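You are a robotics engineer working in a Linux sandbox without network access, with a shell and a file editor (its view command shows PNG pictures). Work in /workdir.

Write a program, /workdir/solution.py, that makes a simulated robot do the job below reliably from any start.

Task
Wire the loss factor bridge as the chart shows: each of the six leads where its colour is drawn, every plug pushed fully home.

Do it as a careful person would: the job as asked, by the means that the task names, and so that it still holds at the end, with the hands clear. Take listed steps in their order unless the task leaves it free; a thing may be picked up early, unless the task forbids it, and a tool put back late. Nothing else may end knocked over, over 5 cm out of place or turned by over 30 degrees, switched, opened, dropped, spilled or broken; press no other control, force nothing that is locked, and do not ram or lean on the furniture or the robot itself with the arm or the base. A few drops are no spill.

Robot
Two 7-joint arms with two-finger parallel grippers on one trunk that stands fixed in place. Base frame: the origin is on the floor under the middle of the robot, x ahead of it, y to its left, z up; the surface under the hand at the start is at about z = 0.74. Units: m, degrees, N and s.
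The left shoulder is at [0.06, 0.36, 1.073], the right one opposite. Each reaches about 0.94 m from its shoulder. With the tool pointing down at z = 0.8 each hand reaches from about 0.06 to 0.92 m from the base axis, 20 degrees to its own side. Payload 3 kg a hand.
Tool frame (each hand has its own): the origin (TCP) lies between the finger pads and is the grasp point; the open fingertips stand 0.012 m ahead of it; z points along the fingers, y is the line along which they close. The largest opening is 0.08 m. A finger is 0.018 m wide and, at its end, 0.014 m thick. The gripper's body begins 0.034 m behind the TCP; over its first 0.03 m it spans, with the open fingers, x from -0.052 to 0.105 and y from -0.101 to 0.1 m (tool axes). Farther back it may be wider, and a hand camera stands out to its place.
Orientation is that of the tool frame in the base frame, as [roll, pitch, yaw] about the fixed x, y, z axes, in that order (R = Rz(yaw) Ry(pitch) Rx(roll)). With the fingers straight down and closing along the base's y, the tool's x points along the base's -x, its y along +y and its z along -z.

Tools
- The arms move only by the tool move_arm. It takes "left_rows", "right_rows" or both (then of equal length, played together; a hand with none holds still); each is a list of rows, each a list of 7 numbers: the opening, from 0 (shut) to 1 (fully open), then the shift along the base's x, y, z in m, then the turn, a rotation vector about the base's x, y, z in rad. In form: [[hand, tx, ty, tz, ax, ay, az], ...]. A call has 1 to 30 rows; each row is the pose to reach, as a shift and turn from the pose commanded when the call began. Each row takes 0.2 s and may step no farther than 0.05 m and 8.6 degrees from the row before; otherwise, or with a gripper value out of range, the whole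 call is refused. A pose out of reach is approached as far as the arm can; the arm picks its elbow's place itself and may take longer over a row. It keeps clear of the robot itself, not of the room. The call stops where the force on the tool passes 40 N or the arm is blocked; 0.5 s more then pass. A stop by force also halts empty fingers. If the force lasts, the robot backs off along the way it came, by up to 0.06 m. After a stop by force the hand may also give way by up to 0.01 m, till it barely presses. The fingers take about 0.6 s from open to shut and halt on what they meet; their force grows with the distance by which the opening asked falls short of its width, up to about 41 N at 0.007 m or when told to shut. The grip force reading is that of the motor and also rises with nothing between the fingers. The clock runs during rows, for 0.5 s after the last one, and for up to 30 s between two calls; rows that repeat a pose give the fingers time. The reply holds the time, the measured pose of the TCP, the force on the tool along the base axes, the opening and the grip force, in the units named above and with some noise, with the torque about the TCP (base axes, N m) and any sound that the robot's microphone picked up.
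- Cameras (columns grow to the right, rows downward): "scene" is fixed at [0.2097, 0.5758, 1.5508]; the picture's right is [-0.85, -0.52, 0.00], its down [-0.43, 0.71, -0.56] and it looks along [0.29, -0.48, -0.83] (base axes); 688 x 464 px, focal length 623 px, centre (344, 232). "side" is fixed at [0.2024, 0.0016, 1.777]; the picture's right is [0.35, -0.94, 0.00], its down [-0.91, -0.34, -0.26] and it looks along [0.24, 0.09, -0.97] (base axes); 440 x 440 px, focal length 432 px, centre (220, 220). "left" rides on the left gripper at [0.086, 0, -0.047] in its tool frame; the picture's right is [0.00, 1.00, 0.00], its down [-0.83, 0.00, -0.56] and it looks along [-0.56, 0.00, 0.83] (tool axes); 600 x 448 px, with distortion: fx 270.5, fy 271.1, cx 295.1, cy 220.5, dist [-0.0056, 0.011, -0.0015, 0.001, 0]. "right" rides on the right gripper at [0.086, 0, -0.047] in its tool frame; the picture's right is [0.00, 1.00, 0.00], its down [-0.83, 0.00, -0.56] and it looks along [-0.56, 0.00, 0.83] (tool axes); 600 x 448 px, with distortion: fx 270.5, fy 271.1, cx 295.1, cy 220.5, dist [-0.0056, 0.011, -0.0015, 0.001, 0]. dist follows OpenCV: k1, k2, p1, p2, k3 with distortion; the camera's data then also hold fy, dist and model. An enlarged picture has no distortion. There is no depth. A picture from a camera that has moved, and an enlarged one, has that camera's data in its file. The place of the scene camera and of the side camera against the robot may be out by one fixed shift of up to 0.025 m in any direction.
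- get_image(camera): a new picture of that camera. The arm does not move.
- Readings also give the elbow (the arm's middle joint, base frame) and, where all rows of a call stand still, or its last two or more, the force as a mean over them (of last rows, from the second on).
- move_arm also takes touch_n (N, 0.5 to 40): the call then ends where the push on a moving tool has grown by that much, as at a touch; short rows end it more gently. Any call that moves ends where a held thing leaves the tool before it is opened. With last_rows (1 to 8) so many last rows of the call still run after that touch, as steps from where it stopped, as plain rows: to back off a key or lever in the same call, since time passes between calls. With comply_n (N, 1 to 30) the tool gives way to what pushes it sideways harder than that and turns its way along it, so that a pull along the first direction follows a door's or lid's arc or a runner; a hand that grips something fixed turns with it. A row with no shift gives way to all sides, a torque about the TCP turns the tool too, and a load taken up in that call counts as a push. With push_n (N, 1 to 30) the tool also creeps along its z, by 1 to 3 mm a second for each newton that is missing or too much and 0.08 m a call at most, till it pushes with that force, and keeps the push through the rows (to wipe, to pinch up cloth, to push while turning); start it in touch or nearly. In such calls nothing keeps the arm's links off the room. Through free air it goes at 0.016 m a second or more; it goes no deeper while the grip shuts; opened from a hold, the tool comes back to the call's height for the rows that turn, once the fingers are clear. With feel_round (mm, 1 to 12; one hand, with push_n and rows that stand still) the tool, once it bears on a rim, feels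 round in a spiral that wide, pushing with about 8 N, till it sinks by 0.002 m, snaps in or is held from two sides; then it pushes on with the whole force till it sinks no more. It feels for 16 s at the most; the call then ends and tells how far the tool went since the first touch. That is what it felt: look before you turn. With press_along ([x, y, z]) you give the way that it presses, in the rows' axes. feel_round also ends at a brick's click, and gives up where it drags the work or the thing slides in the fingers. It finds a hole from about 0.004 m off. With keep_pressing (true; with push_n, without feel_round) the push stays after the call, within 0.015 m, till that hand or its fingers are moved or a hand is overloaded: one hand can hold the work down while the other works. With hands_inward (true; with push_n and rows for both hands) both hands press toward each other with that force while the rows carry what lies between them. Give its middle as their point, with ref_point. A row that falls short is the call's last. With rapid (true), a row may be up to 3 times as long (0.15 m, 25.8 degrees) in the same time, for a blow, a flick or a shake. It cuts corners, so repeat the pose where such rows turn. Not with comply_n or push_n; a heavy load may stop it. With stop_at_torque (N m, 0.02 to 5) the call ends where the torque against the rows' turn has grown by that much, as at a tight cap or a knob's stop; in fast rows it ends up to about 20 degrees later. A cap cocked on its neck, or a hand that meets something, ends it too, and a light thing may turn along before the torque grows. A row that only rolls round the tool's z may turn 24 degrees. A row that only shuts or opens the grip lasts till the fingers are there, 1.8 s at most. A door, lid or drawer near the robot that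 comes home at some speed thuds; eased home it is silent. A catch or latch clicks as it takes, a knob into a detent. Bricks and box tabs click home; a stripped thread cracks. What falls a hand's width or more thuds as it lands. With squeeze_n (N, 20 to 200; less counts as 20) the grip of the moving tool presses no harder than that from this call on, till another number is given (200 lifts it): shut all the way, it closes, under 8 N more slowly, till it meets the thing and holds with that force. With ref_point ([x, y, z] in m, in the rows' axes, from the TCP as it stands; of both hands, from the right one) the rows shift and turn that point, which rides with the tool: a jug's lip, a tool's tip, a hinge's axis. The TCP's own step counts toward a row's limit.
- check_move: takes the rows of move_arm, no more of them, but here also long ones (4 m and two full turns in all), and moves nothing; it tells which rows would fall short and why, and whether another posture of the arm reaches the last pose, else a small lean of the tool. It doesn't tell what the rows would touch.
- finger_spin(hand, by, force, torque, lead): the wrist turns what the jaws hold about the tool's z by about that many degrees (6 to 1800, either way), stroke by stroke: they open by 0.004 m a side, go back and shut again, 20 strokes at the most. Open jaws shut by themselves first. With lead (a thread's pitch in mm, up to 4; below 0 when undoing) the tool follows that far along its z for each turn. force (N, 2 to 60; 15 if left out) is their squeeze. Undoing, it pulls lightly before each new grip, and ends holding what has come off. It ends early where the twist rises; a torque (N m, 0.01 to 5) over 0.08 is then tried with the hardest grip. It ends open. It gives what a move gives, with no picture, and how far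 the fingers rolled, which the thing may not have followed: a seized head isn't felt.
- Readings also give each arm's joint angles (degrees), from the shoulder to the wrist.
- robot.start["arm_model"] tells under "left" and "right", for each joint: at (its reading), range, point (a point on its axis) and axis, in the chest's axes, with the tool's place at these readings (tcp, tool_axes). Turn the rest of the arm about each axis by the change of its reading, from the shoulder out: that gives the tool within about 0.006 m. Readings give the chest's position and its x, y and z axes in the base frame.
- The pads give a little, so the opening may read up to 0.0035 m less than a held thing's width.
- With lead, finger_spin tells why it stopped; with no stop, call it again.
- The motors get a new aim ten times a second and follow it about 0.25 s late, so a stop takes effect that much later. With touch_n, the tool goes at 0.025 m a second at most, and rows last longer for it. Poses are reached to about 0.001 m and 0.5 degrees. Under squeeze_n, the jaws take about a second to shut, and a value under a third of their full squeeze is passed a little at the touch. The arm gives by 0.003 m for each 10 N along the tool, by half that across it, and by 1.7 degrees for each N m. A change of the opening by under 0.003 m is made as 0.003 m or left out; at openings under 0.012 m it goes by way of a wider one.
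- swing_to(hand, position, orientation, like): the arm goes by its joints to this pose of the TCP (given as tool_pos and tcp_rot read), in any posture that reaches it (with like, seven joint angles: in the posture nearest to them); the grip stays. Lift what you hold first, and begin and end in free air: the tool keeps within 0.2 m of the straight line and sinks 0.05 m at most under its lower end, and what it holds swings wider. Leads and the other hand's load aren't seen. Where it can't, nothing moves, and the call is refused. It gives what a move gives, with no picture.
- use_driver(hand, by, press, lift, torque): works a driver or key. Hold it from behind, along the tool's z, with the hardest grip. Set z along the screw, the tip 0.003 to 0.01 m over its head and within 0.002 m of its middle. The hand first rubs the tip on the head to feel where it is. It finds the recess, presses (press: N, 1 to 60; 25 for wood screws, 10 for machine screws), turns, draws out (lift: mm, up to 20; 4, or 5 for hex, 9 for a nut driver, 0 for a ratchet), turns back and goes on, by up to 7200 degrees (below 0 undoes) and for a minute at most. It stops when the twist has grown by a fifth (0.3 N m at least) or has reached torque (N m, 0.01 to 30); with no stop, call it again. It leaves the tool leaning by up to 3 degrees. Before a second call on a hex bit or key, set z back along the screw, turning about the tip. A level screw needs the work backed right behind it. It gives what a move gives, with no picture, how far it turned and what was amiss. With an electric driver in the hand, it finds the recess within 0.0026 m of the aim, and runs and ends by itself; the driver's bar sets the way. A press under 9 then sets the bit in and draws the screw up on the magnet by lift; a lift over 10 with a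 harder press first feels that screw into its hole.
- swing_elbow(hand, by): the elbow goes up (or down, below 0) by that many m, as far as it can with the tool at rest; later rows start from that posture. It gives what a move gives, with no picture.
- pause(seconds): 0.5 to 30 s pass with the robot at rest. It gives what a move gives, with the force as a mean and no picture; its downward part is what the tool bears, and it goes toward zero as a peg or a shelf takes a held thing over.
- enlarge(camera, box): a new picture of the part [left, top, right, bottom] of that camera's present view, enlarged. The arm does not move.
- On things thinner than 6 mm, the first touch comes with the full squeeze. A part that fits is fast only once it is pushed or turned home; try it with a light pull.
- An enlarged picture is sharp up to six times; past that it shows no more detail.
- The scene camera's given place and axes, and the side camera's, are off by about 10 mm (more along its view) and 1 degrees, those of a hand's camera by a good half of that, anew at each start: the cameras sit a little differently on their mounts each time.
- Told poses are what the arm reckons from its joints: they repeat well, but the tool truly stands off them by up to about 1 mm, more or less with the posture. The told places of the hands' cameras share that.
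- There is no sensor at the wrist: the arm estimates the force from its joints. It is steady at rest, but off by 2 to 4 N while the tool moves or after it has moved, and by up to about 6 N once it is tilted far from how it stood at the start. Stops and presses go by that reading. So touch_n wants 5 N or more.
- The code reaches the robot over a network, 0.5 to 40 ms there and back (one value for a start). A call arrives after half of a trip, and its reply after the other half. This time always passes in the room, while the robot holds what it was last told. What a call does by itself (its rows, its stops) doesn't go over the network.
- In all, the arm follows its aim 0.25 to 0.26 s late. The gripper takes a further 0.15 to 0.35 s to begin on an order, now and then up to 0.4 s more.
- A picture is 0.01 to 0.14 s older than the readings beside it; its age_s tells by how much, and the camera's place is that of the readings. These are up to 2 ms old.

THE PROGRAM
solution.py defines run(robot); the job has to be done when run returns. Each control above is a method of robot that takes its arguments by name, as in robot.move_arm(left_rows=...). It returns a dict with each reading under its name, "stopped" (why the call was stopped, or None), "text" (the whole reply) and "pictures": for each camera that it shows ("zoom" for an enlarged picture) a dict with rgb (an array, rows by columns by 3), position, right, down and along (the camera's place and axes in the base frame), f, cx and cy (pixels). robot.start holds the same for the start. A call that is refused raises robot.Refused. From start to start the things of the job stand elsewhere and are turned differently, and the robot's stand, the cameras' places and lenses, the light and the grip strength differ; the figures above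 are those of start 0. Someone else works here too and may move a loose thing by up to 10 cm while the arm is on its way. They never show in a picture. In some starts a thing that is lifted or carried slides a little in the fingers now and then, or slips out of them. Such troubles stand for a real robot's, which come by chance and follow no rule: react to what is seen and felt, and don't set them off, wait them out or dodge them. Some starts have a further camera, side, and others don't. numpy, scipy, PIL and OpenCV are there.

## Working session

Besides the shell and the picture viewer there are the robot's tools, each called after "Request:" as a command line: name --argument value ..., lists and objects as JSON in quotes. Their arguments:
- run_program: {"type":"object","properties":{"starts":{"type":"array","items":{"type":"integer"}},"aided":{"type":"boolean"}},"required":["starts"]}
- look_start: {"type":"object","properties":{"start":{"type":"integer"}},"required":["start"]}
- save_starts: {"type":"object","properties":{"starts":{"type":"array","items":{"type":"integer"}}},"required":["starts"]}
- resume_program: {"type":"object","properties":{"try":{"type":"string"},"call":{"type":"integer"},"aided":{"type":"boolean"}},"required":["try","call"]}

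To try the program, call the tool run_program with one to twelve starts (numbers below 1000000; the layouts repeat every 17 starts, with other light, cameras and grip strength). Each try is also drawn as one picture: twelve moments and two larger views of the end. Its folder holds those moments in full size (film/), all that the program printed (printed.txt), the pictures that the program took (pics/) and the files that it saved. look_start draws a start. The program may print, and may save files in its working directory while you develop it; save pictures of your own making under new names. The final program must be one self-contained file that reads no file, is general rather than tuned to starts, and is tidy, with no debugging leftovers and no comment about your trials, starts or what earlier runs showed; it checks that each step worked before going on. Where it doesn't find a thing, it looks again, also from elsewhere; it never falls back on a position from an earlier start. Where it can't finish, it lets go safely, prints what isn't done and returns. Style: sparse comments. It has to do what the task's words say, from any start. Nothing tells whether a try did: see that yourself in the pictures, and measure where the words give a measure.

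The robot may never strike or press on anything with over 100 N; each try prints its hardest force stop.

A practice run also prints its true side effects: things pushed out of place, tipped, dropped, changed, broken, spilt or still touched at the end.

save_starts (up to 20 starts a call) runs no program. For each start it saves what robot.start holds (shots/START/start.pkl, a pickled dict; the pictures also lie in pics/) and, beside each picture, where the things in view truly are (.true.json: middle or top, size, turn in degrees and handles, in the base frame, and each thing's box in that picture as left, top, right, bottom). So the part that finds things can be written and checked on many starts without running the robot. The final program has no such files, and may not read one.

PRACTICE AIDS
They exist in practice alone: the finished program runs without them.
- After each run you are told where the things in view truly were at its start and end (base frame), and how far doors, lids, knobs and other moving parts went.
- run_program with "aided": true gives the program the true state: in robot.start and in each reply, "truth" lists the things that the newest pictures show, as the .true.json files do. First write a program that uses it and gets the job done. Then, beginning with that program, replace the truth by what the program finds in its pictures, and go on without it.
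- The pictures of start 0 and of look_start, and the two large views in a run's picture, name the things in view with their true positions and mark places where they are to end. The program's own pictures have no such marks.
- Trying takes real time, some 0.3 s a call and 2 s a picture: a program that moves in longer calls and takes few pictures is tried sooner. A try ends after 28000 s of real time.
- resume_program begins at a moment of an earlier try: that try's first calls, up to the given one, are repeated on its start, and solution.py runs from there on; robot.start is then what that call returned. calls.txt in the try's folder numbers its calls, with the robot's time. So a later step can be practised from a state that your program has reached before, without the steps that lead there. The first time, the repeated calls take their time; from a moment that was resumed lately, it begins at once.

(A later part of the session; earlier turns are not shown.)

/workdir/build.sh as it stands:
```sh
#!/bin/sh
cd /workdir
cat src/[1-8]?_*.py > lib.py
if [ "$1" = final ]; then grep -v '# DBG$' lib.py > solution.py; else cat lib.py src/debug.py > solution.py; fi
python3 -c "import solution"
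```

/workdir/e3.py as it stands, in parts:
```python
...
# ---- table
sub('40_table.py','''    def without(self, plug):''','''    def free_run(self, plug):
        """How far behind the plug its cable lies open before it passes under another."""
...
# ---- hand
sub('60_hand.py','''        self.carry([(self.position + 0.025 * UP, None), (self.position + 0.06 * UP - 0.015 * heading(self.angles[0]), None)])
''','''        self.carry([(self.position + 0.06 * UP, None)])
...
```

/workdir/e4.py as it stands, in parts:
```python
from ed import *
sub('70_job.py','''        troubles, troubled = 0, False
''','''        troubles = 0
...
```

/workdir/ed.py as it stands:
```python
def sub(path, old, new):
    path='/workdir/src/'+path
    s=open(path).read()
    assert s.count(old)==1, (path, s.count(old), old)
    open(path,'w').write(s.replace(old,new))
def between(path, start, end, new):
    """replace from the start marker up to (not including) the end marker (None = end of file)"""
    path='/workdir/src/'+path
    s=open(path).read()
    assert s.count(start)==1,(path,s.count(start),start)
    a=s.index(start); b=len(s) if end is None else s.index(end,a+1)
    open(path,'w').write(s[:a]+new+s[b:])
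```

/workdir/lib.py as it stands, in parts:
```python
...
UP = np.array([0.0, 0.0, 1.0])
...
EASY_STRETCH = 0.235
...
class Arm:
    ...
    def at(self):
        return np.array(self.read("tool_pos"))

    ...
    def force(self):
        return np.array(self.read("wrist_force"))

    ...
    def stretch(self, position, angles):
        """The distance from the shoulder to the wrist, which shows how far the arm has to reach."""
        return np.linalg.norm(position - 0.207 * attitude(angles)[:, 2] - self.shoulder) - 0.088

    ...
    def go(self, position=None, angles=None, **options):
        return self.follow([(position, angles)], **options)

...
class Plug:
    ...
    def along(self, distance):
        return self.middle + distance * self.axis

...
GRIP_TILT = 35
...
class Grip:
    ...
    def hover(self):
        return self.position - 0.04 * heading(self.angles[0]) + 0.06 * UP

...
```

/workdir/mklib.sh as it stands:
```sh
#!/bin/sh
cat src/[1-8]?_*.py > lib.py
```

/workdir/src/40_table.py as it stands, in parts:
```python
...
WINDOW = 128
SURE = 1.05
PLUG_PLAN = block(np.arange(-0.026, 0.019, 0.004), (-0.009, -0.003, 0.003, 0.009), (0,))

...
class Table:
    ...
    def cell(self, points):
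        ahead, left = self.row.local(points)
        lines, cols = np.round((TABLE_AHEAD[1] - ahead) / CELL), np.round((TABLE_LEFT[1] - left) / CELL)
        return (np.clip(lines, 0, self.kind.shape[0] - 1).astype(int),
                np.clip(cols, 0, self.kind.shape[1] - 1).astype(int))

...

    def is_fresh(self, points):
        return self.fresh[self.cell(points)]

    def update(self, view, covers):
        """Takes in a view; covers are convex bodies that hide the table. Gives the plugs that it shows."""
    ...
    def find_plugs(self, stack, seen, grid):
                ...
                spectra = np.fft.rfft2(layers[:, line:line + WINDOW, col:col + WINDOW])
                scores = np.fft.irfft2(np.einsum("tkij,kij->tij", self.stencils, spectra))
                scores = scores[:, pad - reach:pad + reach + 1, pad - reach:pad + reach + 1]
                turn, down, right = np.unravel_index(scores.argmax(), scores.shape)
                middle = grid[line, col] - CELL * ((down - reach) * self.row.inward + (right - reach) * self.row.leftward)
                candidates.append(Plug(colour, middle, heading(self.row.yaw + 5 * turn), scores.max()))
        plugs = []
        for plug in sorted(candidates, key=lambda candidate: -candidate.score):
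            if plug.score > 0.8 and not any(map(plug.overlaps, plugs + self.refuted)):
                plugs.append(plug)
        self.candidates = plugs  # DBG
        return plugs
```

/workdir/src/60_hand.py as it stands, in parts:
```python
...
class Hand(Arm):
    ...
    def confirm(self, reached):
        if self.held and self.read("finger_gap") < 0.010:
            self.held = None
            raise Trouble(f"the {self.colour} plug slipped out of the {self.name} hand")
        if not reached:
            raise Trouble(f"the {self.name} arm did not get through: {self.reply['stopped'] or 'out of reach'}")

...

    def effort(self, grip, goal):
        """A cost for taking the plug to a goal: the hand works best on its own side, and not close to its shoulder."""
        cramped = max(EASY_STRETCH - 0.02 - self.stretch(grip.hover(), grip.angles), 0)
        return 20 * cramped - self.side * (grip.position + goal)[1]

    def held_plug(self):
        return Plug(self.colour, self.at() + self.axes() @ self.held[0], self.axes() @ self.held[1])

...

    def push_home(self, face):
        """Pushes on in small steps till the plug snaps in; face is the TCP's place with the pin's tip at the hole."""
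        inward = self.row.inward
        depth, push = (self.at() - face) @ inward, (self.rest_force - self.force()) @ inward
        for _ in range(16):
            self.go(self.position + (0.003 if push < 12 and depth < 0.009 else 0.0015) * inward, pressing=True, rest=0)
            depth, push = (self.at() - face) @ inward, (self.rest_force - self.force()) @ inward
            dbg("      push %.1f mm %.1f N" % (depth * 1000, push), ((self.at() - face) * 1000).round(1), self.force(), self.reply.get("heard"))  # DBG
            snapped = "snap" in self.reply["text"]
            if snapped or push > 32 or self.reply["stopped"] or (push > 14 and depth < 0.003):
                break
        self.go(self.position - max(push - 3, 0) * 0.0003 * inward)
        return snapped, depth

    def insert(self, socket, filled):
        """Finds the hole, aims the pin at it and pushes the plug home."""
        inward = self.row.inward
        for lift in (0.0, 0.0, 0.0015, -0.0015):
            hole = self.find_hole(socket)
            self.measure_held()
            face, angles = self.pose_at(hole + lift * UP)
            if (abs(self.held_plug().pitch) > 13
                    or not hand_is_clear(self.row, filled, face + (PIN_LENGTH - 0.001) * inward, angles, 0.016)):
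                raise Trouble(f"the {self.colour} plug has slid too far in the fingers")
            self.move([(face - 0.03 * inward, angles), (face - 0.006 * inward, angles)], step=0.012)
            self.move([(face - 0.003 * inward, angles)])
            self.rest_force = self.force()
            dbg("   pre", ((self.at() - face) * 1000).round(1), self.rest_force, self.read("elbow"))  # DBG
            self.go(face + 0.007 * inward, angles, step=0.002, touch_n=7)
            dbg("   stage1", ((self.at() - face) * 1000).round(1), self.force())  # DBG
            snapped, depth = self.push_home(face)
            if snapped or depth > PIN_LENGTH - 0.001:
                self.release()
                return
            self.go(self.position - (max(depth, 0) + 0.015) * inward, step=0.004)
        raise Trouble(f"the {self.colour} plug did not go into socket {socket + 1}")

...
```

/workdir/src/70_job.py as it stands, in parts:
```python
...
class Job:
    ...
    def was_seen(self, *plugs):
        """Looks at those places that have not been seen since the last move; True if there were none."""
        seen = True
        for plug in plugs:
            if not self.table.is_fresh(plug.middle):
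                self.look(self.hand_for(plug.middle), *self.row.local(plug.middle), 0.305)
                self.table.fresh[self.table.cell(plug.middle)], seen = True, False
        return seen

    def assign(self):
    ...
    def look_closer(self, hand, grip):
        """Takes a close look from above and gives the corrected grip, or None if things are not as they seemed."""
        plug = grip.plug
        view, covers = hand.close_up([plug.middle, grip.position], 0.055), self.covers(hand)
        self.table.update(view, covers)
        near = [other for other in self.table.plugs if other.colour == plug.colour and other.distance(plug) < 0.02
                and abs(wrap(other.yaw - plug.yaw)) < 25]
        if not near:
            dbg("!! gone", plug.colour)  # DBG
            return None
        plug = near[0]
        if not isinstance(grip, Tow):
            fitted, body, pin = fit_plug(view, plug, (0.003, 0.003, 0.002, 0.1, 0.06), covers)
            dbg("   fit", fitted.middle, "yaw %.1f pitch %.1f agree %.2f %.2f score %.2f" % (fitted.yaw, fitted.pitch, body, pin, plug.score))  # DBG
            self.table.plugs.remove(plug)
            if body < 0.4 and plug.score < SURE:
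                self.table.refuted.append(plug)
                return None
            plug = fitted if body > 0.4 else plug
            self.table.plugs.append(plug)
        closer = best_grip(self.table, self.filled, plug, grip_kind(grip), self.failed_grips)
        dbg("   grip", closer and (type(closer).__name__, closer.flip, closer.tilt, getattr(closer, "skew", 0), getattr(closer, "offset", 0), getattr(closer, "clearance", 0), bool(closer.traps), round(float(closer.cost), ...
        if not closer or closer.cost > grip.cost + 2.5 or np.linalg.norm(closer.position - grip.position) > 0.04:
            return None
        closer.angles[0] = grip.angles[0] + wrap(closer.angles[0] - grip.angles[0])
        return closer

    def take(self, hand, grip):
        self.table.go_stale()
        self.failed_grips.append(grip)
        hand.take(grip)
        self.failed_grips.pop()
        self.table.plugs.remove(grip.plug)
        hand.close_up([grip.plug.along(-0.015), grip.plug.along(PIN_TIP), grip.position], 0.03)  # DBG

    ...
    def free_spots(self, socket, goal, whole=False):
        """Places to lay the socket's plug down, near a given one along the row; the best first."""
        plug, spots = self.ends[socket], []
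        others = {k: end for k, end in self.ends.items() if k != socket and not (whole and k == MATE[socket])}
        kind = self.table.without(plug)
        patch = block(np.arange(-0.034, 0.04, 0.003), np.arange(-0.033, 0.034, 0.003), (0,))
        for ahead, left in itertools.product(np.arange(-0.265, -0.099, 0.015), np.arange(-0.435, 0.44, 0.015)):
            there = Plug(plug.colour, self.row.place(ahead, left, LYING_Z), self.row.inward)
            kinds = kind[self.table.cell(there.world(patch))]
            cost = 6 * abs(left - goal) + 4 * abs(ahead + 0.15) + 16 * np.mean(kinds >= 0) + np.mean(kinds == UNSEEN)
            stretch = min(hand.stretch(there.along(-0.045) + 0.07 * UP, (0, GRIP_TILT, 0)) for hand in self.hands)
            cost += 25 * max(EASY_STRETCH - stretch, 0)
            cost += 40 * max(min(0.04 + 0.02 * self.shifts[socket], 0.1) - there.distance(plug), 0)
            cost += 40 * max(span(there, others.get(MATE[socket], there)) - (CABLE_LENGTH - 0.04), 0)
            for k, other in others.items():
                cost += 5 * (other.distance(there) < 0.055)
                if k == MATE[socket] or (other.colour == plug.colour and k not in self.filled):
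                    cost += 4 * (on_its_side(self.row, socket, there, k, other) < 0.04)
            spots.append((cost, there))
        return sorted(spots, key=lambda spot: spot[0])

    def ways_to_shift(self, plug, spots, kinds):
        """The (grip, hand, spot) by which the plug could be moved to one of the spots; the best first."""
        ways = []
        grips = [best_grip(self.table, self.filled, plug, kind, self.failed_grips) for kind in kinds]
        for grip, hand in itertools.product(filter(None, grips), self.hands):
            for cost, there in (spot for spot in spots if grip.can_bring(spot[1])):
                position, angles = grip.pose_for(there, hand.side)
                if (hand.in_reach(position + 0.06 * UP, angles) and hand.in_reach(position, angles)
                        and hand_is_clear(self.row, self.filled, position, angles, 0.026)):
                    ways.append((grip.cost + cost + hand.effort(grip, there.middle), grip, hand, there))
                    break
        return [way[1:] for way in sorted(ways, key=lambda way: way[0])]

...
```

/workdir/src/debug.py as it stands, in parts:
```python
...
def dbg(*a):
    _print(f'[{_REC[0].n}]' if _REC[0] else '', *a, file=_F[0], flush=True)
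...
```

View /workdir/v/a.png

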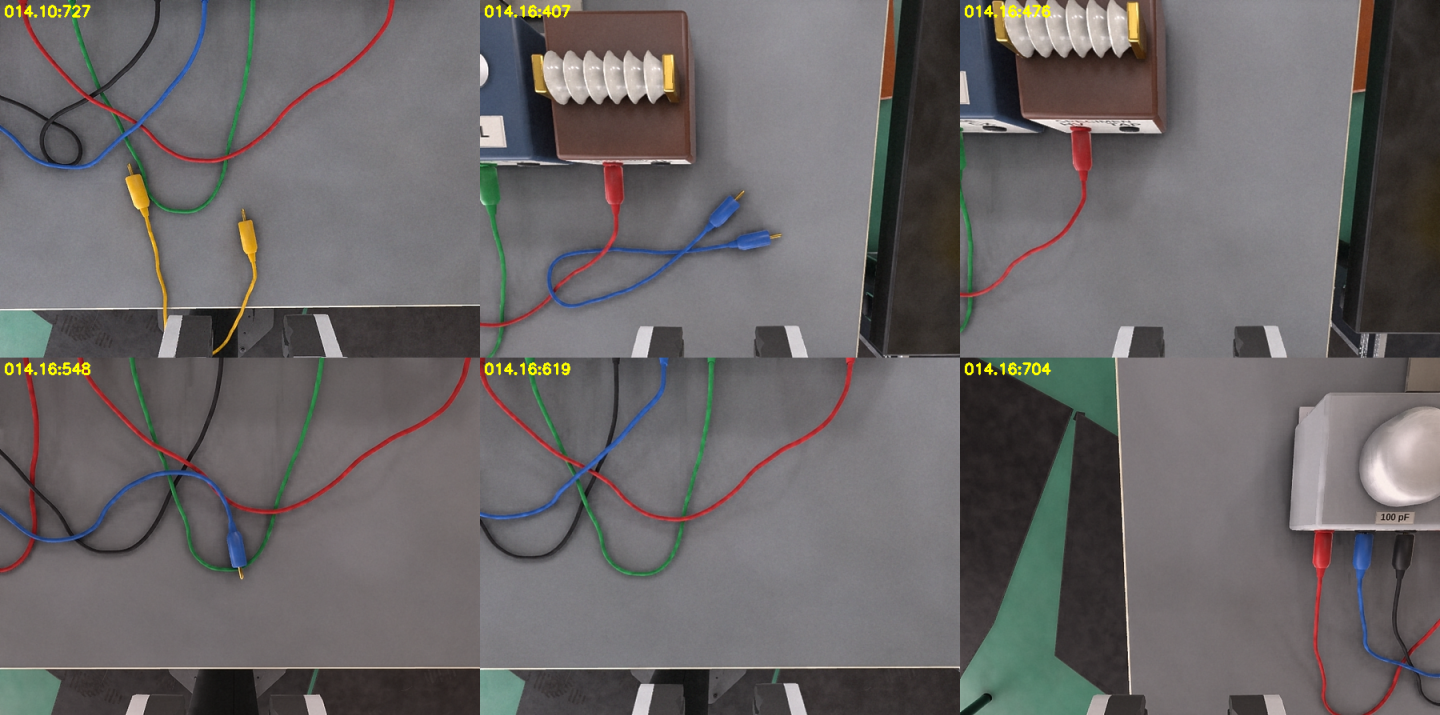

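```bash
cd /workdir && cat > e5.py <<'E'
from ed import *
between('60_hand.py','    def push_home(self, face):','    def insert(','''    def push_home(self, face):
        """Pushes on in small steps till the plug has snapped in; face is the TCP's place with the pin's tip at the hole."""
        inward, snapped = self.row.inward, False
        depth, push = (self.at() - face) @ inward, (self.rest_force - self.force()) @ inward
        for _ in range(16):
            self.confirm(True)
            step = 0.002 if snapped else 0.003 if push < 12 and depth < 0.009 else 0.0015
            self.go(self.position + step * inward, pressing=True, rest=0)
            depth, push = (self.at() - face) @ inward, (self.rest_force - self.force()) @ inward
            dbg("      push %.1f mm %.1f N" % (depth * 1000, push), ((self.at() - face) * 1000).round(1), self.force(), self.reply.get("heard"))  # DBG
            was_home, snapped = snapped, snapped or "snap" in self.reply["text"]
            if was_home or push > 31 or self.reply["stopped"] or (push > 14 and depth < 0.003):
                break
        self.go(self.position - max(push - 3, 0) * 0.0003 * inward)
        return snapped, depth

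''')
between('60_hand.py','    def effort(self, grip, goal):','    def held_plug(','''    def cramp(self, position, angles):
        """A cost for working so close to the shoulder that the elbow cannot stay out."""
        return 35 * max(EASY_STRETCH - self.stretch(position, angles), 0)

    def effort(self, grip, goal):
        """A cost for taking the plug to a goal: the hand works best on its own side."""
        return self.cramp(grip.hover(), grip.angles) - self.side * (grip.position + goal)[1]

''')
sub('70_job.py','''            stretch = min(hand.stretch(there.along(-0.045) + 0.07 * UP, (0, GRIP_TILT, 0)) for hand in self.hands)
            cost += 25 * max(EASY_STRETCH - stretch, 0)
''','''            cost += max(hand.cramp(there.along(-0.045) + 0.07 * UP, (0, GRIP_TILT, 0)) for hand in self.hands)
''')
sub('70_job.py','''                    ways.append((grip.cost + cost + hand.effort(grip, there.middle), grip, hand, there))
''','''                    cost += grip.cost + hand.effort(grip, there.middle) + hand.cramp(position + 0.06 * UP, angles)
                    ways.append((cost, grip, hand, there))
''')
sub('70_job.py','''                self.table.fresh[self.table.cell(plug.middle)], seen = True, False
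''','''                self.table.fresh[self.table.cell(plug.middle)], seen = True, False
                plug.score = min(plug.score, UNSURE)  # a plug that is seen again gets a new entry
''')
sub('40_table.py','SURE = 1.05\n','SURE, UNSURE = 1.05, 0.8\n')
sub('40_table.py','plug.score > 0.8 and','plug.score > UNSURE and')
sub('70_job.py','''        self.table.update(view, covers)
        near = [''','''        self.table.forget(plug)
        self.table.update(view, covers)
        near = [''')
sub('70_job.py','''            self.table.plugs.remove(plug)
            if body < 0.4''','''            self.table.forget(plug)
            if body < 0.4''')
sub('70_job.py','self.table.plugs.remove(grip.plug)','self.table.forget(grip.plug)')
sub('40_table.py','''    def is_fresh(self, points):''','''    def forget(self, plug):
        self.plugs = [other for other in self.plugs if other is not plug]

    def is_fresh(self, points):''')
E
python e5.py && grep -n "def look_closer" -A32 src/70_job.py | head -16; grep -h "gone" runs/01[34]*/dbg.txt | wc -l
```

```text
138:    def look_closer(self, hand, grip):
139-        """Takes a close look from above and gives the corrected grip, or None if things are not as they seemed."""
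140-        plug = grip.plug
141-        view, covers = hand.close_up([plug.middle, grip.position], 0.055), self.covers(hand)
142-        self.table.forget(plug)
143-        self.table.update(view, covers)
144-        near = [other for other in self.table.plugs if other.colour == plug.colour and other.distance(plug) < 0.02
145-                and abs(wrap(other.yaw - plug.yaw)) < 25]
146-        if not near:
147-            dbg("!! gone", plug.colour)  # DBG
148-            return None
149-        plug = near[0]
150-        if not isinstance(grip, Tow):
151-            fitted, body, pin = fit_plug(view, plug, (0.003, 0.003, 0.002, 0.1, 0.06), covers)
152-            dbg("   fit", fitted.middle, "yaw %.1f pitch %.1f agree %.2f %.2f score %.2f" % (fitted.yaw, fitted.pitch, body, pin, plug.score))  # DBG
153-            self.table.forget(plug)
2
```

```bash
cd /workdir && python - <<'E'
from ed import *
sub('70_job.py','''        self.table.forget(plug)
        self.table.update(view, covers)
''','''        self.table.update(view, covers)
''')
E
./build.sh && ./mklib.sh && python -c "import lib"
```

```text
(no output)
```

Request:
run_program --starts '[17,21,22,23,24,26,29,30,31]'

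```text
start 17: the program ran to its end; ended at 1021 s after 796 calls; force stops 0; side effects: none; picture: runs/015_start17/film.png
truly, at the start (base frame, m): yellow test lead middle [0.393, 0.399, 0.743]; yellow test plug middle [0.536, 0.4, 0.748], turned -103.0 degrees; yellow test plug middle [0.521, 0.336, 0.748], turned -103.0 degrees; red test lead middle [0.433, 0.141, 0.743]; red test plug middle [0.549, 0.226, 0.748], turned -67.0 degrees; red test plug middle [0.575, 0.165, 0.748], turned -67.0 degrees; black test lead middle [0.371, 0.09, 0.744]; black test plug middle [0.512, 0.118, 0.748], turned -92.0 degrees; black test plug middle [0.51, 0.052, 0.748], turned -92.0 degrees; green test lead middle [0.371, -0.104, 0.743]; green test plug middle [0.498, -0.037, 0.748], turned -76.0 degrees; green test plug middle [0.514, -0.101, 0.748], turned -76.0 degrees; red test lead middle [0.407, -0.256, 0.743]; red test plug middle [0.523, -0.173, 0.748], turned -68.0 degrees; red test plug middle [0.548, -0.234, 0.748], turned -68.0 degrees; blue test lead middle [0.477, -0.404, 0.743]
truly, at the end (base frame, m): yellow test lead middle [0.476, -0.203, 0.757]; yellow test plug middle [0.611, -0.143, 0.78], turned -91.0 degrees; yellow test plug middle [0.611, -0.27, 0.78], turned -90.0 degrees; red test lead middle [0.478, 0.219, 0.755]; red test plug middle [0.611, 0.302, 0.78], turned -90.0 degrees; red test plug middle [0.611, 0.147, 0.78], turned -90.0 degrees; black test lead middle [0.486, 0.1, 0.756]; black test plug middle [0.611, 0.218, 0.78], turned -90.0 degrees; black test plug middle [0.611, -0.017, 0.78], turned -90.0 degrees; green test lead middle [0.478, -0.021, 0.756]; green test plug middle [0.611, 0.059, 0.78],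 turned -90.0 degrees; green test plug middle [0.611, -0.101, 0.78], turned -90.0 degrees; red test lead middle [0.503, -0.059, 0.761]; red test plug middle [0.611, 0.103, 0.78], turned -89.0 degrees; red test plug middle [0.611, -0.224, 0.78], turned -90.0 degrees; blue test lead middle [0.501, 0.097, 0.761]
[796] All six leads are wired.

start 21: the program ran to its end; ended at 1287 s after 979 calls; force stops 0; side effects: none; picture: runs/015_start21/film.png
truly, at the start (base frame, m): yellow test lead middle [0.504, 0.42, 0.743]; yellow test plug middle [0.646, 0.438, 0.748], turned -96.0 degrees; yellow test plug middle [0.639, 0.373, 0.748], turned -96.0 degrees; red test lead middle [0.407, 0.169, 0.743]; red test plug middle [0.551, 0.191, 0.748], turned -94.0 degrees; red test plug middle [0.541, 0.124, 0.748], turned -89.0 degrees; black test lead middle [0.51, 0.148, 0.744]; black test plug middle [0.653, 0.14, 0.748], turned -106.0 degrees; black test plug middle [0.634, 0.077, 0.748], turned -99.0 degrees; green test lead middle [0.474, -0.021, 0.744]; green test plug middle [0.618, 0.021, 0.748], turned -86.0 degrees; green test plug middle [0.607, -0.035, 0.748], turned -78.0 degrees; red test lead middle [0.525, -0.107, 0.744]; red test plug middle [0.672, -0.1, 0.748], turned -99.0 degrees; red test plug middle [0.652, -0.163, 0.748], turned -92.0 degrees; blue test lead middle [0.425, -0.154, 0.743]
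truly, at the end (base frame, m): yellow test lead middle [0.575, -0.153, 0.758]; yellow test plug middle [0.711, -0.093, 0.78], turned -90.0 degrees; yellow test plug middle [0.711, -0.22, 0.78], turned -90.0 degrees; red test lead middle [0.588, 0.234, 0.76]; red test plug middle [0.711, 0.352, 0.78], turned -90.0 degrees; red test plug middle [0.711, 0.197, 0.78], turned -90.0 degrees; black test lead middle [0.59, 0.169, 0.757]; black test plug middle [0.711, 0.268, 0.78], turned -90.0 degrees; black test plug middle [0.711, 0.033, 0.78], turned -90.0 degrees; green test lead middle [0.578, 0.033, 0.755]; green test plug middle [0.711, 0.109, 0.78], turned -90.0 degrees; green test plug middle [0.711, -0.051, 0.78], turned -90.0 degrees; red test lead middle [0.605, -0.011, 0.759]; red test plug middle [0.711, 0.153, 0.78], turned -89.0 degrees; red test plug middle [0.711, -0.174, 0.78], turned -90.0 degrees; blue test lead middle [0.601, 0.147, 0.764]
[979] All six leads are wired.

start 22: the program ran to its end; ended at 1086 s after 863 calls; force stops 0; side effects: none; picture: runs/015_start22/film.png
truly, at the start (base frame, m): yellow test lead middle [0.403, 0.393, 0.743]; yellow test plug middle [0.546, 0.399, 0.748], turned -101.0 degrees; yellow test plug middle [0.533, 0.335, 0.748], turned -101.0 degrees; red test lead middle [0.496, 0.256, 0.743]; red test plug middle [0.637, 0.281, 0.748], turned -93.0 degrees; red test plug middle [0.634, 0.215, 0.748], turned -93.0 degrees; black test lead middle [0.41, 0.097, 0.743]; black test plug middle [0.545, 0.145, 0.748], turned -84.0 degrees; black test plug middle [0.553, 0.08, 0.748], turned -84.0 degrees; green test lead middle [0.42, -0.023, 0.743]; green test plug middle [0.555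, 0.025, 0.748], turned -84.0 degrees; green test plug middle [0.562, -0.04, 0.748], turned -84.0 degrees; red test lead middle [0.418, -0.185, 0.743]; red test plug middle [0.53, -0.096, 0.748], turned -64.0 degrees; red test plug middle [0.558, -0.155, 0.748], turned -66.0 degrees; blue test lead middle [0.565, -0.252, 0.743]
truly, at the end (base frame, m): yellow test lead middle [0.526, -0.156, 0.758]; yellow test plug middle [0.661, -0.093, 0.78], turned -90.0 degrees; yellow test plug middle [0.661, -0.22, 0.78], turned -90.0 degrees; red test lead middle [0.527, 0.276, 0.756]; red test plug middle [0.661, 0.352, 0.78], turned -90.0 degrees; red test plug middle [0.661, 0.197, 0.78], turned -90.0 degrees; black test lead middle [0.535, 0.15, 0.756]; black test plug middle [0.661, 0.268, 0.78], turned -90.0 degrees; black test plug middle [0.661, 0.033, 0.78], turned -90.0 degrees; green test lead middle [0.528, 0.025, 0.756]; green test plug middle [0.661, 0.109, 0.78], turned -90.0 degrees; green test plug middle [0.661, -0.051, 0.78], turned -90.0 degrees; red test lead middle [0.553, -0.009, 0.761]; red test plug middle [0.661, 0.153, 0.78], turned -90.0 degrees; red test plug middle [0.661, -0.174, 0.78], turned -91.0 degrees; blue test lead middle [0.551, 0.147, 0.761]
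[863] All six leads are wired.

start 23: the program ran to its end; ended at 1639 s after 1302 calls; force stops 0; side effects: none; picture: runs/015_start23/film.png
truly, at the start (base frame, m): yellow test lead middle [0.328, 0.258, 0.743]; yellow test plug middle [0.471, 0.256, 0.748], turned -104.0 degrees; yellow test plug middle [0.455, 0.193, 0.748], turned -103.0 degrees; red test lead middle [0.396, 0.159, 0.743]; red test plug middle [0.539, 0.168, 0.748], turned -99.0 degrees; red test plug middle [0.528, 0.103, 0.748], turned -100.0 degrees; black test lead middle [0.438, -0.052, 0.743]; black test plug middle [0.552, 0.034, 0.748], turned -66.0 degrees; black test plug middle [0.579, -0.026, 0.748], turned -66.0 degrees; green test lead middle [0.406, -0.202, 0.744]; green test plug middle [0.537, -0.143, 0.748], turned -79.0 degrees; green test plug middle [0.548, -0.206, 0.748], turned -80.0 degrees; red test lead middle [0.385, -0.263, 0.744]; red test plug middle [0.527, -0.252, 0.748], turned -98.0 degrees; red test plug middle [0.519, -0.318, 0.748], turned -99.0 degrees; blue test lead middle [0.411, -0.389, 0.743]
truly, at the end (base frame, m): yellow test lead middle [0.335, 0.089, 0.743]; yellow test plug middle [0.48, 0.232, 0.748], turned -47.0 degrees; yellow test plug middle [0.395, -0.091, 0.748], turned -138.0 degrees; red test lead middle [0.477, 0.124, 0.756]; red test plug middle [0.611, 0.202, 0.78], turned -90.0 degrees; red test plug middle [0.611, 0.047, 0.78], turned -90.0 degrees; black test lead middle [0.511, 0.0, 0.776]; black test plug middle [0.611, 0.118, 0.78], turned -90.0 degrees; black test plug middle [0.611, -0.117, 0.78], turned -90.0 degrees; green test lead middle [0.491, -0.082, 0.752]; green test plug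 middle [0.61, -0.041, 0.78], turned -90.0 degrees; green test plug middle [0.601, -0.02, 0.748], turned -76.0 degrees; red test lead middle [0.504, -0.159, 0.759]; red test plug middle [0.611, 0.003, 0.78], turned -89.0 degrees; red test plug middle [0.611, -0.324, 0.78], turned -90.0 degrees; blue test lead middle [0.501, -0.002, 0.76]
[230] the red plug slipped out of the left hand
[534] the fingers could not come down round the green lead
[552] the right arm did not get through: stopped in row 2 (right hand): the force on the tool changed by as much as was asked; the commanded pose now lies on the row's line, as far along as the tool got
[554] the right arm did not get through: stopped in row 2 (right hand): the force on the tool changed by as much as was asked; the commanded pose now lies on the row's line, as far along as the tool got
[613] the left arm did not get through: stopped in row 2 (left hand): the force on the tool changed by as much as was asked; the commanded pose now lies on the row's line, as far along as the tool got
[655] the fingers could not come down round the green lead
[704] the right arm did not get through: stopped in row 1 (right hand): the force on the tool changed by as much as was asked; the commanded pose now lies on the row's line, as far along as the tool got
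[736] the right arm did not get through: stopped in row 2 (right hand): the force on the tool changed by as much as was asked; the commanded pose now lies on the row's line, as far along as the tool got
[751] the fingers could not come down round the green lead
[792] the left arm did not get through: stopped in row 2 (left hand): the force on the tool changed by as much as was asked; the commanded pose now lies on the row's line, as far along as the tool got
[854] the right arm did not get through: stopped in row 2 (right hand): the force on the tool changed by as much as was asked; the commanded pose now lies on the row's line, as far along as the tool got
[957] the left arm did not get through: stopped in row 2 (left hand): the force on the tool changed by as much as was asked; the commanded pose now lies on the row's line, as far along as the tool got
[1022] the fingers could not come down round the green lead
[1212] the fingers could not come down round the green lead
[1293] the fingers could not come down round the green lead
[1302] Not done: the green plug of socket 9, the yellow plug of socket 10, the yellow plug of socket 12.

start 24: the program ran to its end; ended at 1395 s after 1103 calls; force stops 0; side effects: none; picture: runs/015_start24/film.png
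truly, at the start (base frame, m): yellow test lead middle [0.477, 0.39, 0.743]; yellow test plug middle [0.616, 0.424, 0.748], turned -90.0 degrees; yellow test plug middle [0.616, 0.358, 0.748], turned -90.0 degrees; red test lead middle [0.441, 0.17, 0.745]; red test plug middle [0.544, 0.271, 0.748], turned -55.0 degrees; red test plug middle [0.579, 0.208, 0.748], turned -64.0 degrees; black test lead middle [0.463, 0.107, 0.743]; black test plug middle [0.616, 0.146, 0.748], turned -78.0 degrees; black test plug middle [0.584, 0.079, 0.748], turned -78.0 degrees; green test lead middle [0.49, 0.009, 0.743]; green test plug middle [0.631, 0.027, 0.748], turned -88.0 degrees; green test plug middle [0.626, -0.038, 0.748], turned -97.0 degrees; red test lead middle [0.454, -0.145, 0.743]; red test plug middle [0.595, -0.119, 0.748], turned -93.0 degrees; red test plug middle [0.592, -0.185, 0.748], turned -93.0 degrees; blue test lead middle [0.554, -0.298, 0.743]
truly, at the end (base frame, m): yellow test lead middle [0.528, -0.145, 0.759]; yellow test plug middle [0.661, -0.093, 0.78], turned -91.0 degrees; yellow test plug middle [0.661, -0.22, 0.78], turned -90.0 degrees; red test lead middle [0.527, 0.276, 0.756]; red test plug middle [0.661, 0.352, 0.78], turned -90.0 degrees; red test plug middle [0.661, 0.197, 0.78], turned -90.0 degrees; black test lead middle [0.536, 0.151, 0.756]; black test plug middle [0.661, 0.268, 0.78], turned -90.0 degrees; black test plug middle [0.661, 0.033, 0.78], turned -90.0 degrees; green test lead middle [0.528, 0.027, 0.756]; green test plug middle [0.661, 0.109, 0.78], turned -90.0 degrees; green test plug middle [0.661, -0.051, 0.78], turned -90.0 degrees; red test lead middle [0.553, -0.011, 0.761]; red test plug middle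 [0.661, 0.153, 0.78], turned -90.0 degrees; red test plug middle [0.661, -0.174, 0.78], turned -90.0 degrees; blue test lead middle [0.551, 0.148, 0.762]
[795] the left arm did not get through: stopped in row 2 (left hand): the force on the tool changed by as much as was asked; the commanded pose now lies on the row's line, as far along as the tool got
[833] the yellow lead was not gripped well
[846] the yellow lead was not gripped well
[861] the right arm did not get through: stopped in row 1 (right hand): the force on the tool changed by as much as was asked; the commanded pose now lies on the row's line, as far along as the tool got
[918] the yellow lead was not gripped well
[970] the right arm did not get through: stopped in row 1 (right hand): the force on the tool changed by as much as was asked; the commanded pose now lies on the row's line, as far along as the tool got
[986] the right arm did not get through: stopped in row 1 (right hand): the force on the tool changed by as much as was asked; the commanded pose now lies on the row's line, as far along as the tool got
[1103] All six leads are wired.

start 26: the program ran to its end; ended at 1280 s after 1017 calls; force stops 0; side effects: none; picture: runs/015_start26/film.png
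truly, at the start (base frame, m): yellow test lead middle [0.447, 0.439, 0.743]; yellow test plug middle [0.585, 0.401, 0.748], turned -119.0 degrees; yellow test plug middle [0.553, 0.343, 0.748], turned -119.0 degrees; red test lead middle [0.436, 0.174, 0.745]; red test plug middle [0.544, 0.257, 0.748], turned -71.0 degrees; red test plug middle [0.582, 0.204, 0.748], turned -66.0 degrees; black test lead middle [0.441, 0.125, 0.744]; black test plug middle [0.577, 0.077, 0.748], turned -120.0 degrees; black test plug middle [0.545, 0.029, 0.748], turned -118.0 degrees; green test lead middle [0.413, -0.053, 0.743]; green test plug middle [0.553, -0.022, 0.748], turned -91.0 degrees; green test plug middle [0.552, -0.088, 0.748], turned -91.0 degrees; red test lead middle [0.4, -0.191, 0.743]; red test plug middle [0.539, -0.158, 0.748], turned -90.0 degrees; red test plug middle [0.539, -0.224, 0.748], turned -90.0 degrees; blue test lead middle [0.484, -0.312, 0.743]
truly, at the end (base frame, m): yellow test lead middle [0.476, -0.205, 0.757]; yellow test plug middle [0.611, -0.143, 0.78], turned -91.0 degrees; yellow test plug middle [0.611, -0.27, 0.78], turned -90.0 degrees; red test lead middle [0.479, 0.215, 0.756]; red test plug middle [0.611, 0.302, 0.78], turned -90.0 degrees; red test plug middle [0.611, 0.147, 0.78], turned -90.0 degrees; black test lead middle [0.492, 0.113, 0.754]; black test plug middle [0.611, 0.218, 0.78], turned -90.0 degrees; black test plug middle [0.611, -0.017, 0.78], turned -90.0 degrees; green test lead middle [0.478, -0.015, 0.755]; green test plug middle [0.611, 0.059, 0.78], turned -90.0 degrees; green test plug middle [0.611, -0.101, 0.78], turned -90.0 degrees; red test lead middle [0.504, -0.058, 0.76]; red test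 plug middle [0.611, 0.103, 0.78], turned -90.0 degrees; red test plug middle [0.611, -0.224, 0.78], turned -90.0 degrees; blue test lead middle [0.501, 0.102, 0.76]
[352] the left arm did not get through: stopped in row 2 (left hand): the force on the tool changed by as much as was asked; the commanded pose now lies on the row's line, as far along as the tool got
[519] the red plug has slid too far in the fingers
[1017] All six leads are wired.

start 29: the program ran to its end; ended at 1158 s after 888 calls; force stops 0; side effects: none; picture: runs/015_start29/film.png
truly, at the start (base frame, m): yellow test lead middle [0.503, 0.28, 0.743]; yellow test plug middle [0.611, 0.374, 0.748], turned -62.0 degrees; yellow test plug middle [0.642, 0.315, 0.748], turned -62.0 degrees; red test lead middle [0.394, 0.121, 0.743]; red test plug middle [0.533, 0.159, 0.748], turned -88.0 degrees; red test plug middle [0.535, 0.093, 0.748], turned -88.0 degrees; black test lead middle [0.262, -0.036, 0.743]; black test plug middle [0.413, -0.023, 0.748], turned -98.0 degrees; black test plug middle [0.385, -0.089, 0.748], turned -93.0 degrees; green test lead middle [0.338, -0.085, 0.743]; green test plug middle [0.482, -0.079, 0.748], turned -100.0 degrees; green test plug middle [0.469, -0.143, 0.748], turned -102.0 degrees; red test lead middle [0.356, -0.205, 0.743]; red test plug middle [0.498, -0.186, 0.748], turned -96.0 degrees; red test plug middle [0.492, -0.252, 0.748], turned -96.0 degrees; blue test lead middle [0.402, -0.502, 0.743]
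truly, at the end (base frame, m): yellow test lead middle [0.425, -0.257, 0.765]; yellow test plug middle [0.561, -0.32, 0.78], turned 90.0 degrees; yellow test plug middle [0.561, -0.193, 0.78], turned 90.0 degrees; red test lead middle [0.427, 0.176, 0.756]; red test plug middle [0.561, 0.252, 0.78], turned -90.0 degrees; red test plug middle [0.561, 0.097, 0.78], turned -90.0 degrees; black test lead middle [0.435, 0.05, 0.757]; black test plug middle [0.561, 0.168, 0.78], turned -90.0 degrees; black test plug middle [0.561, -0.067, 0.78], turned -90.0 degrees; green test lead middle [0.43, -0.06, 0.754]; green test plug middle [0.561, 0.009, 0.78], turned -90.0 degrees; green test plug middle [0.561, -0.151, 0.78], turned -90.0 degrees; red test lead middle [0.454, -0.11, 0.76]; red test plug middle [0.561, 0.053, 0.78], turned -90.0 degrees; red test plug middle [0.561, -0.274, 0.78], turned -90.0 degrees; blue test lead middle [0.451, 0.047, 0.762]
[340] the red plug has slid too far in the fingers
[459] the green plug has slid too far in the fingers
[888] All six leads are wired.

start 30: the program ran to its end; ended at 1324 s after 1009 calls; force stops 0; side effects: none; picture: runs/015_start30/film.png
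truly, at the start (base frame, m): yellow test lead middle [0.316, 0.458, 0.743]; yellow test plug middle [0.457, 0.453, 0.748], turned -107.0 degrees; yellow test plug middle [0.445, 0.392, 0.748], turned -106.0 degrees; red test lead middle [0.427, 0.398, 0.743]; red test plug middle [0.564, 0.352, 0.748], turned -121.0 degrees; red test plug middle [0.528, 0.297, 0.748], turned -120.0 degrees; black test lead middle [0.427, 0.229, 0.743]; black test plug middle [0.57, 0.237, 0.748], turned -100.0 degrees; black test plug middle [0.558, 0.172, 0.748], turned -100.0 degrees; green test lead middle [0.386, 0.0, 0.743]; green test plug middle [0.512, 0.067, 0.748], turned -75.0 degrees; green test plug middle [0.529, 0.004, 0.748], turned -75.0 degrees; red test lead middle [0.439, -0.105, 0.744]; red test plug middle [0.57, -0.046, 0.748], turned -79.0 degrees; red test plug middle [0.582, -0.111, 0.748], turned -79.0 degrees; blue test lead middle [0.342, -0.145, 0.743]
truly, at the end (base frame, m): yellow test lead middle [0.477, -0.104, 0.757]; yellow test plug middle [0.611, -0.043, 0.779], turned -89.0 degrees; yellow test plug middle [0.611, -0.17, 0.78], turned -90.0 degrees; red test lead middle [0.477, 0.32, 0.756]; red test plug middle [0.611, 0.402, 0.78], turned -90.0 degrees; red test plug middle [0.611, 0.247, 0.78], turned -90.0 degrees; black test lead middle [0.486, 0.201, 0.756]; black test plug middle [0.611, 0.318, 0.78], turned -90.0 degrees; black test plug middle [0.611, 0.083, 0.78], turned -90.0 degrees; green test lead middle [0.478, 0.079, 0.756]; green test plug middle [0.611, 0.159, 0.78], turned -90.0 degrees; green test plug middle [0.611, -0.001, 0.78], turned -90.0 degrees; red test lead middle [0.503, 0.04, 0.762]; red test plug middle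 [0.611, 0.203, 0.78], turned -90.0 degrees; red test plug middle [0.611, -0.124, 0.78], turned -90.0 degrees; blue test lead middle [0.501, 0.198, 0.766]
[543] the blue plug slipped out of the right hand
[912] the yellow plug has slid too far in the fingers
[1009] All six leads are wired.

start 31: the program ran to its end; ended at 1196 s after 938 calls; force stops 0; side effects: none; picture: runs/015_start31/film.png
truly, at the start (base frame, m): yellow test lead middle [0.4, 0.41, 0.743]; yellow test plug middle [0.535, 0.362, 0.748], turned -123.0 degrees; yellow test plug middle [0.499, 0.307, 0.748], turned -123.0 degrees; red test lead middle [0.419, 0.267, 0.743]; red test plug middle [0.558, 0.23, 0.748], turned -118.0 degrees; red test plug middle [0.527, 0.172, 0.748], turned -118.0 degrees; black test lead middle [0.49, 0.012, 0.743]; black test plug middle [0.613, 0.085, 0.748], turned -73.0 degrees; black test plug middle [0.633, 0.022, 0.748], turned -73.0 degrees; green test lead middle [0.48, -0.076, 0.743]; green test plug middle [0.614, -0.026, 0.748], turned -83.0 degrees; green test plug middle [0.622, -0.091, 0.748], turned -83.0 degrees; red test lead middle [0.465, -0.219, 0.743]; red test plug middle [0.606, -0.174, 0.748], turned -83.0 degrees; red test plug middle [0.601, -0.24, 0.748], turned -84.0 degrees; blue test lead middle [0.37, -0.31, 0.743]
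truly, at the end (base frame, m): yellow test lead middle [0.525, -0.209, 0.758]; yellow test plug middle [0.661, -0.143, 0.78], turned -90.0 degrees; yellow test plug middle [0.661, -0.27, 0.78], turned -90.0 degrees; red test lead middle [0.527, 0.226, 0.756]; red test plug middle [0.661, 0.302, 0.78], turned -90.0 degrees; red test plug middle [0.661, 0.147, 0.78], turned -90.0 degrees; black test lead middle [0.535, 0.098, 0.757]; black test plug middle [0.661, 0.218, 0.78], turned -90.0 degrees; black test plug middle [0.661, -0.017, 0.78], turned -90.0 degrees; green test lead middle [0.528, -0.019, 0.755]; green test plug middle [0.661, 0.059, 0.78], turned -90.0 degrees; green test plug middle [0.661, -0.101, 0.78], turned -90.0 degrees; red test lead middle [0.553, -0.063, 0.761]; red test plug middle [0.661, 0.103, 0.78], turned -90.0 degrees; red test plug middle [0.661, -0.224, 0.78], turned -90.0 degrees; blue test lead middle [0.551, 0.097, 0.762]
[820] the yellow plug slipped out of the right hand
[938] All six leads are wired.
```

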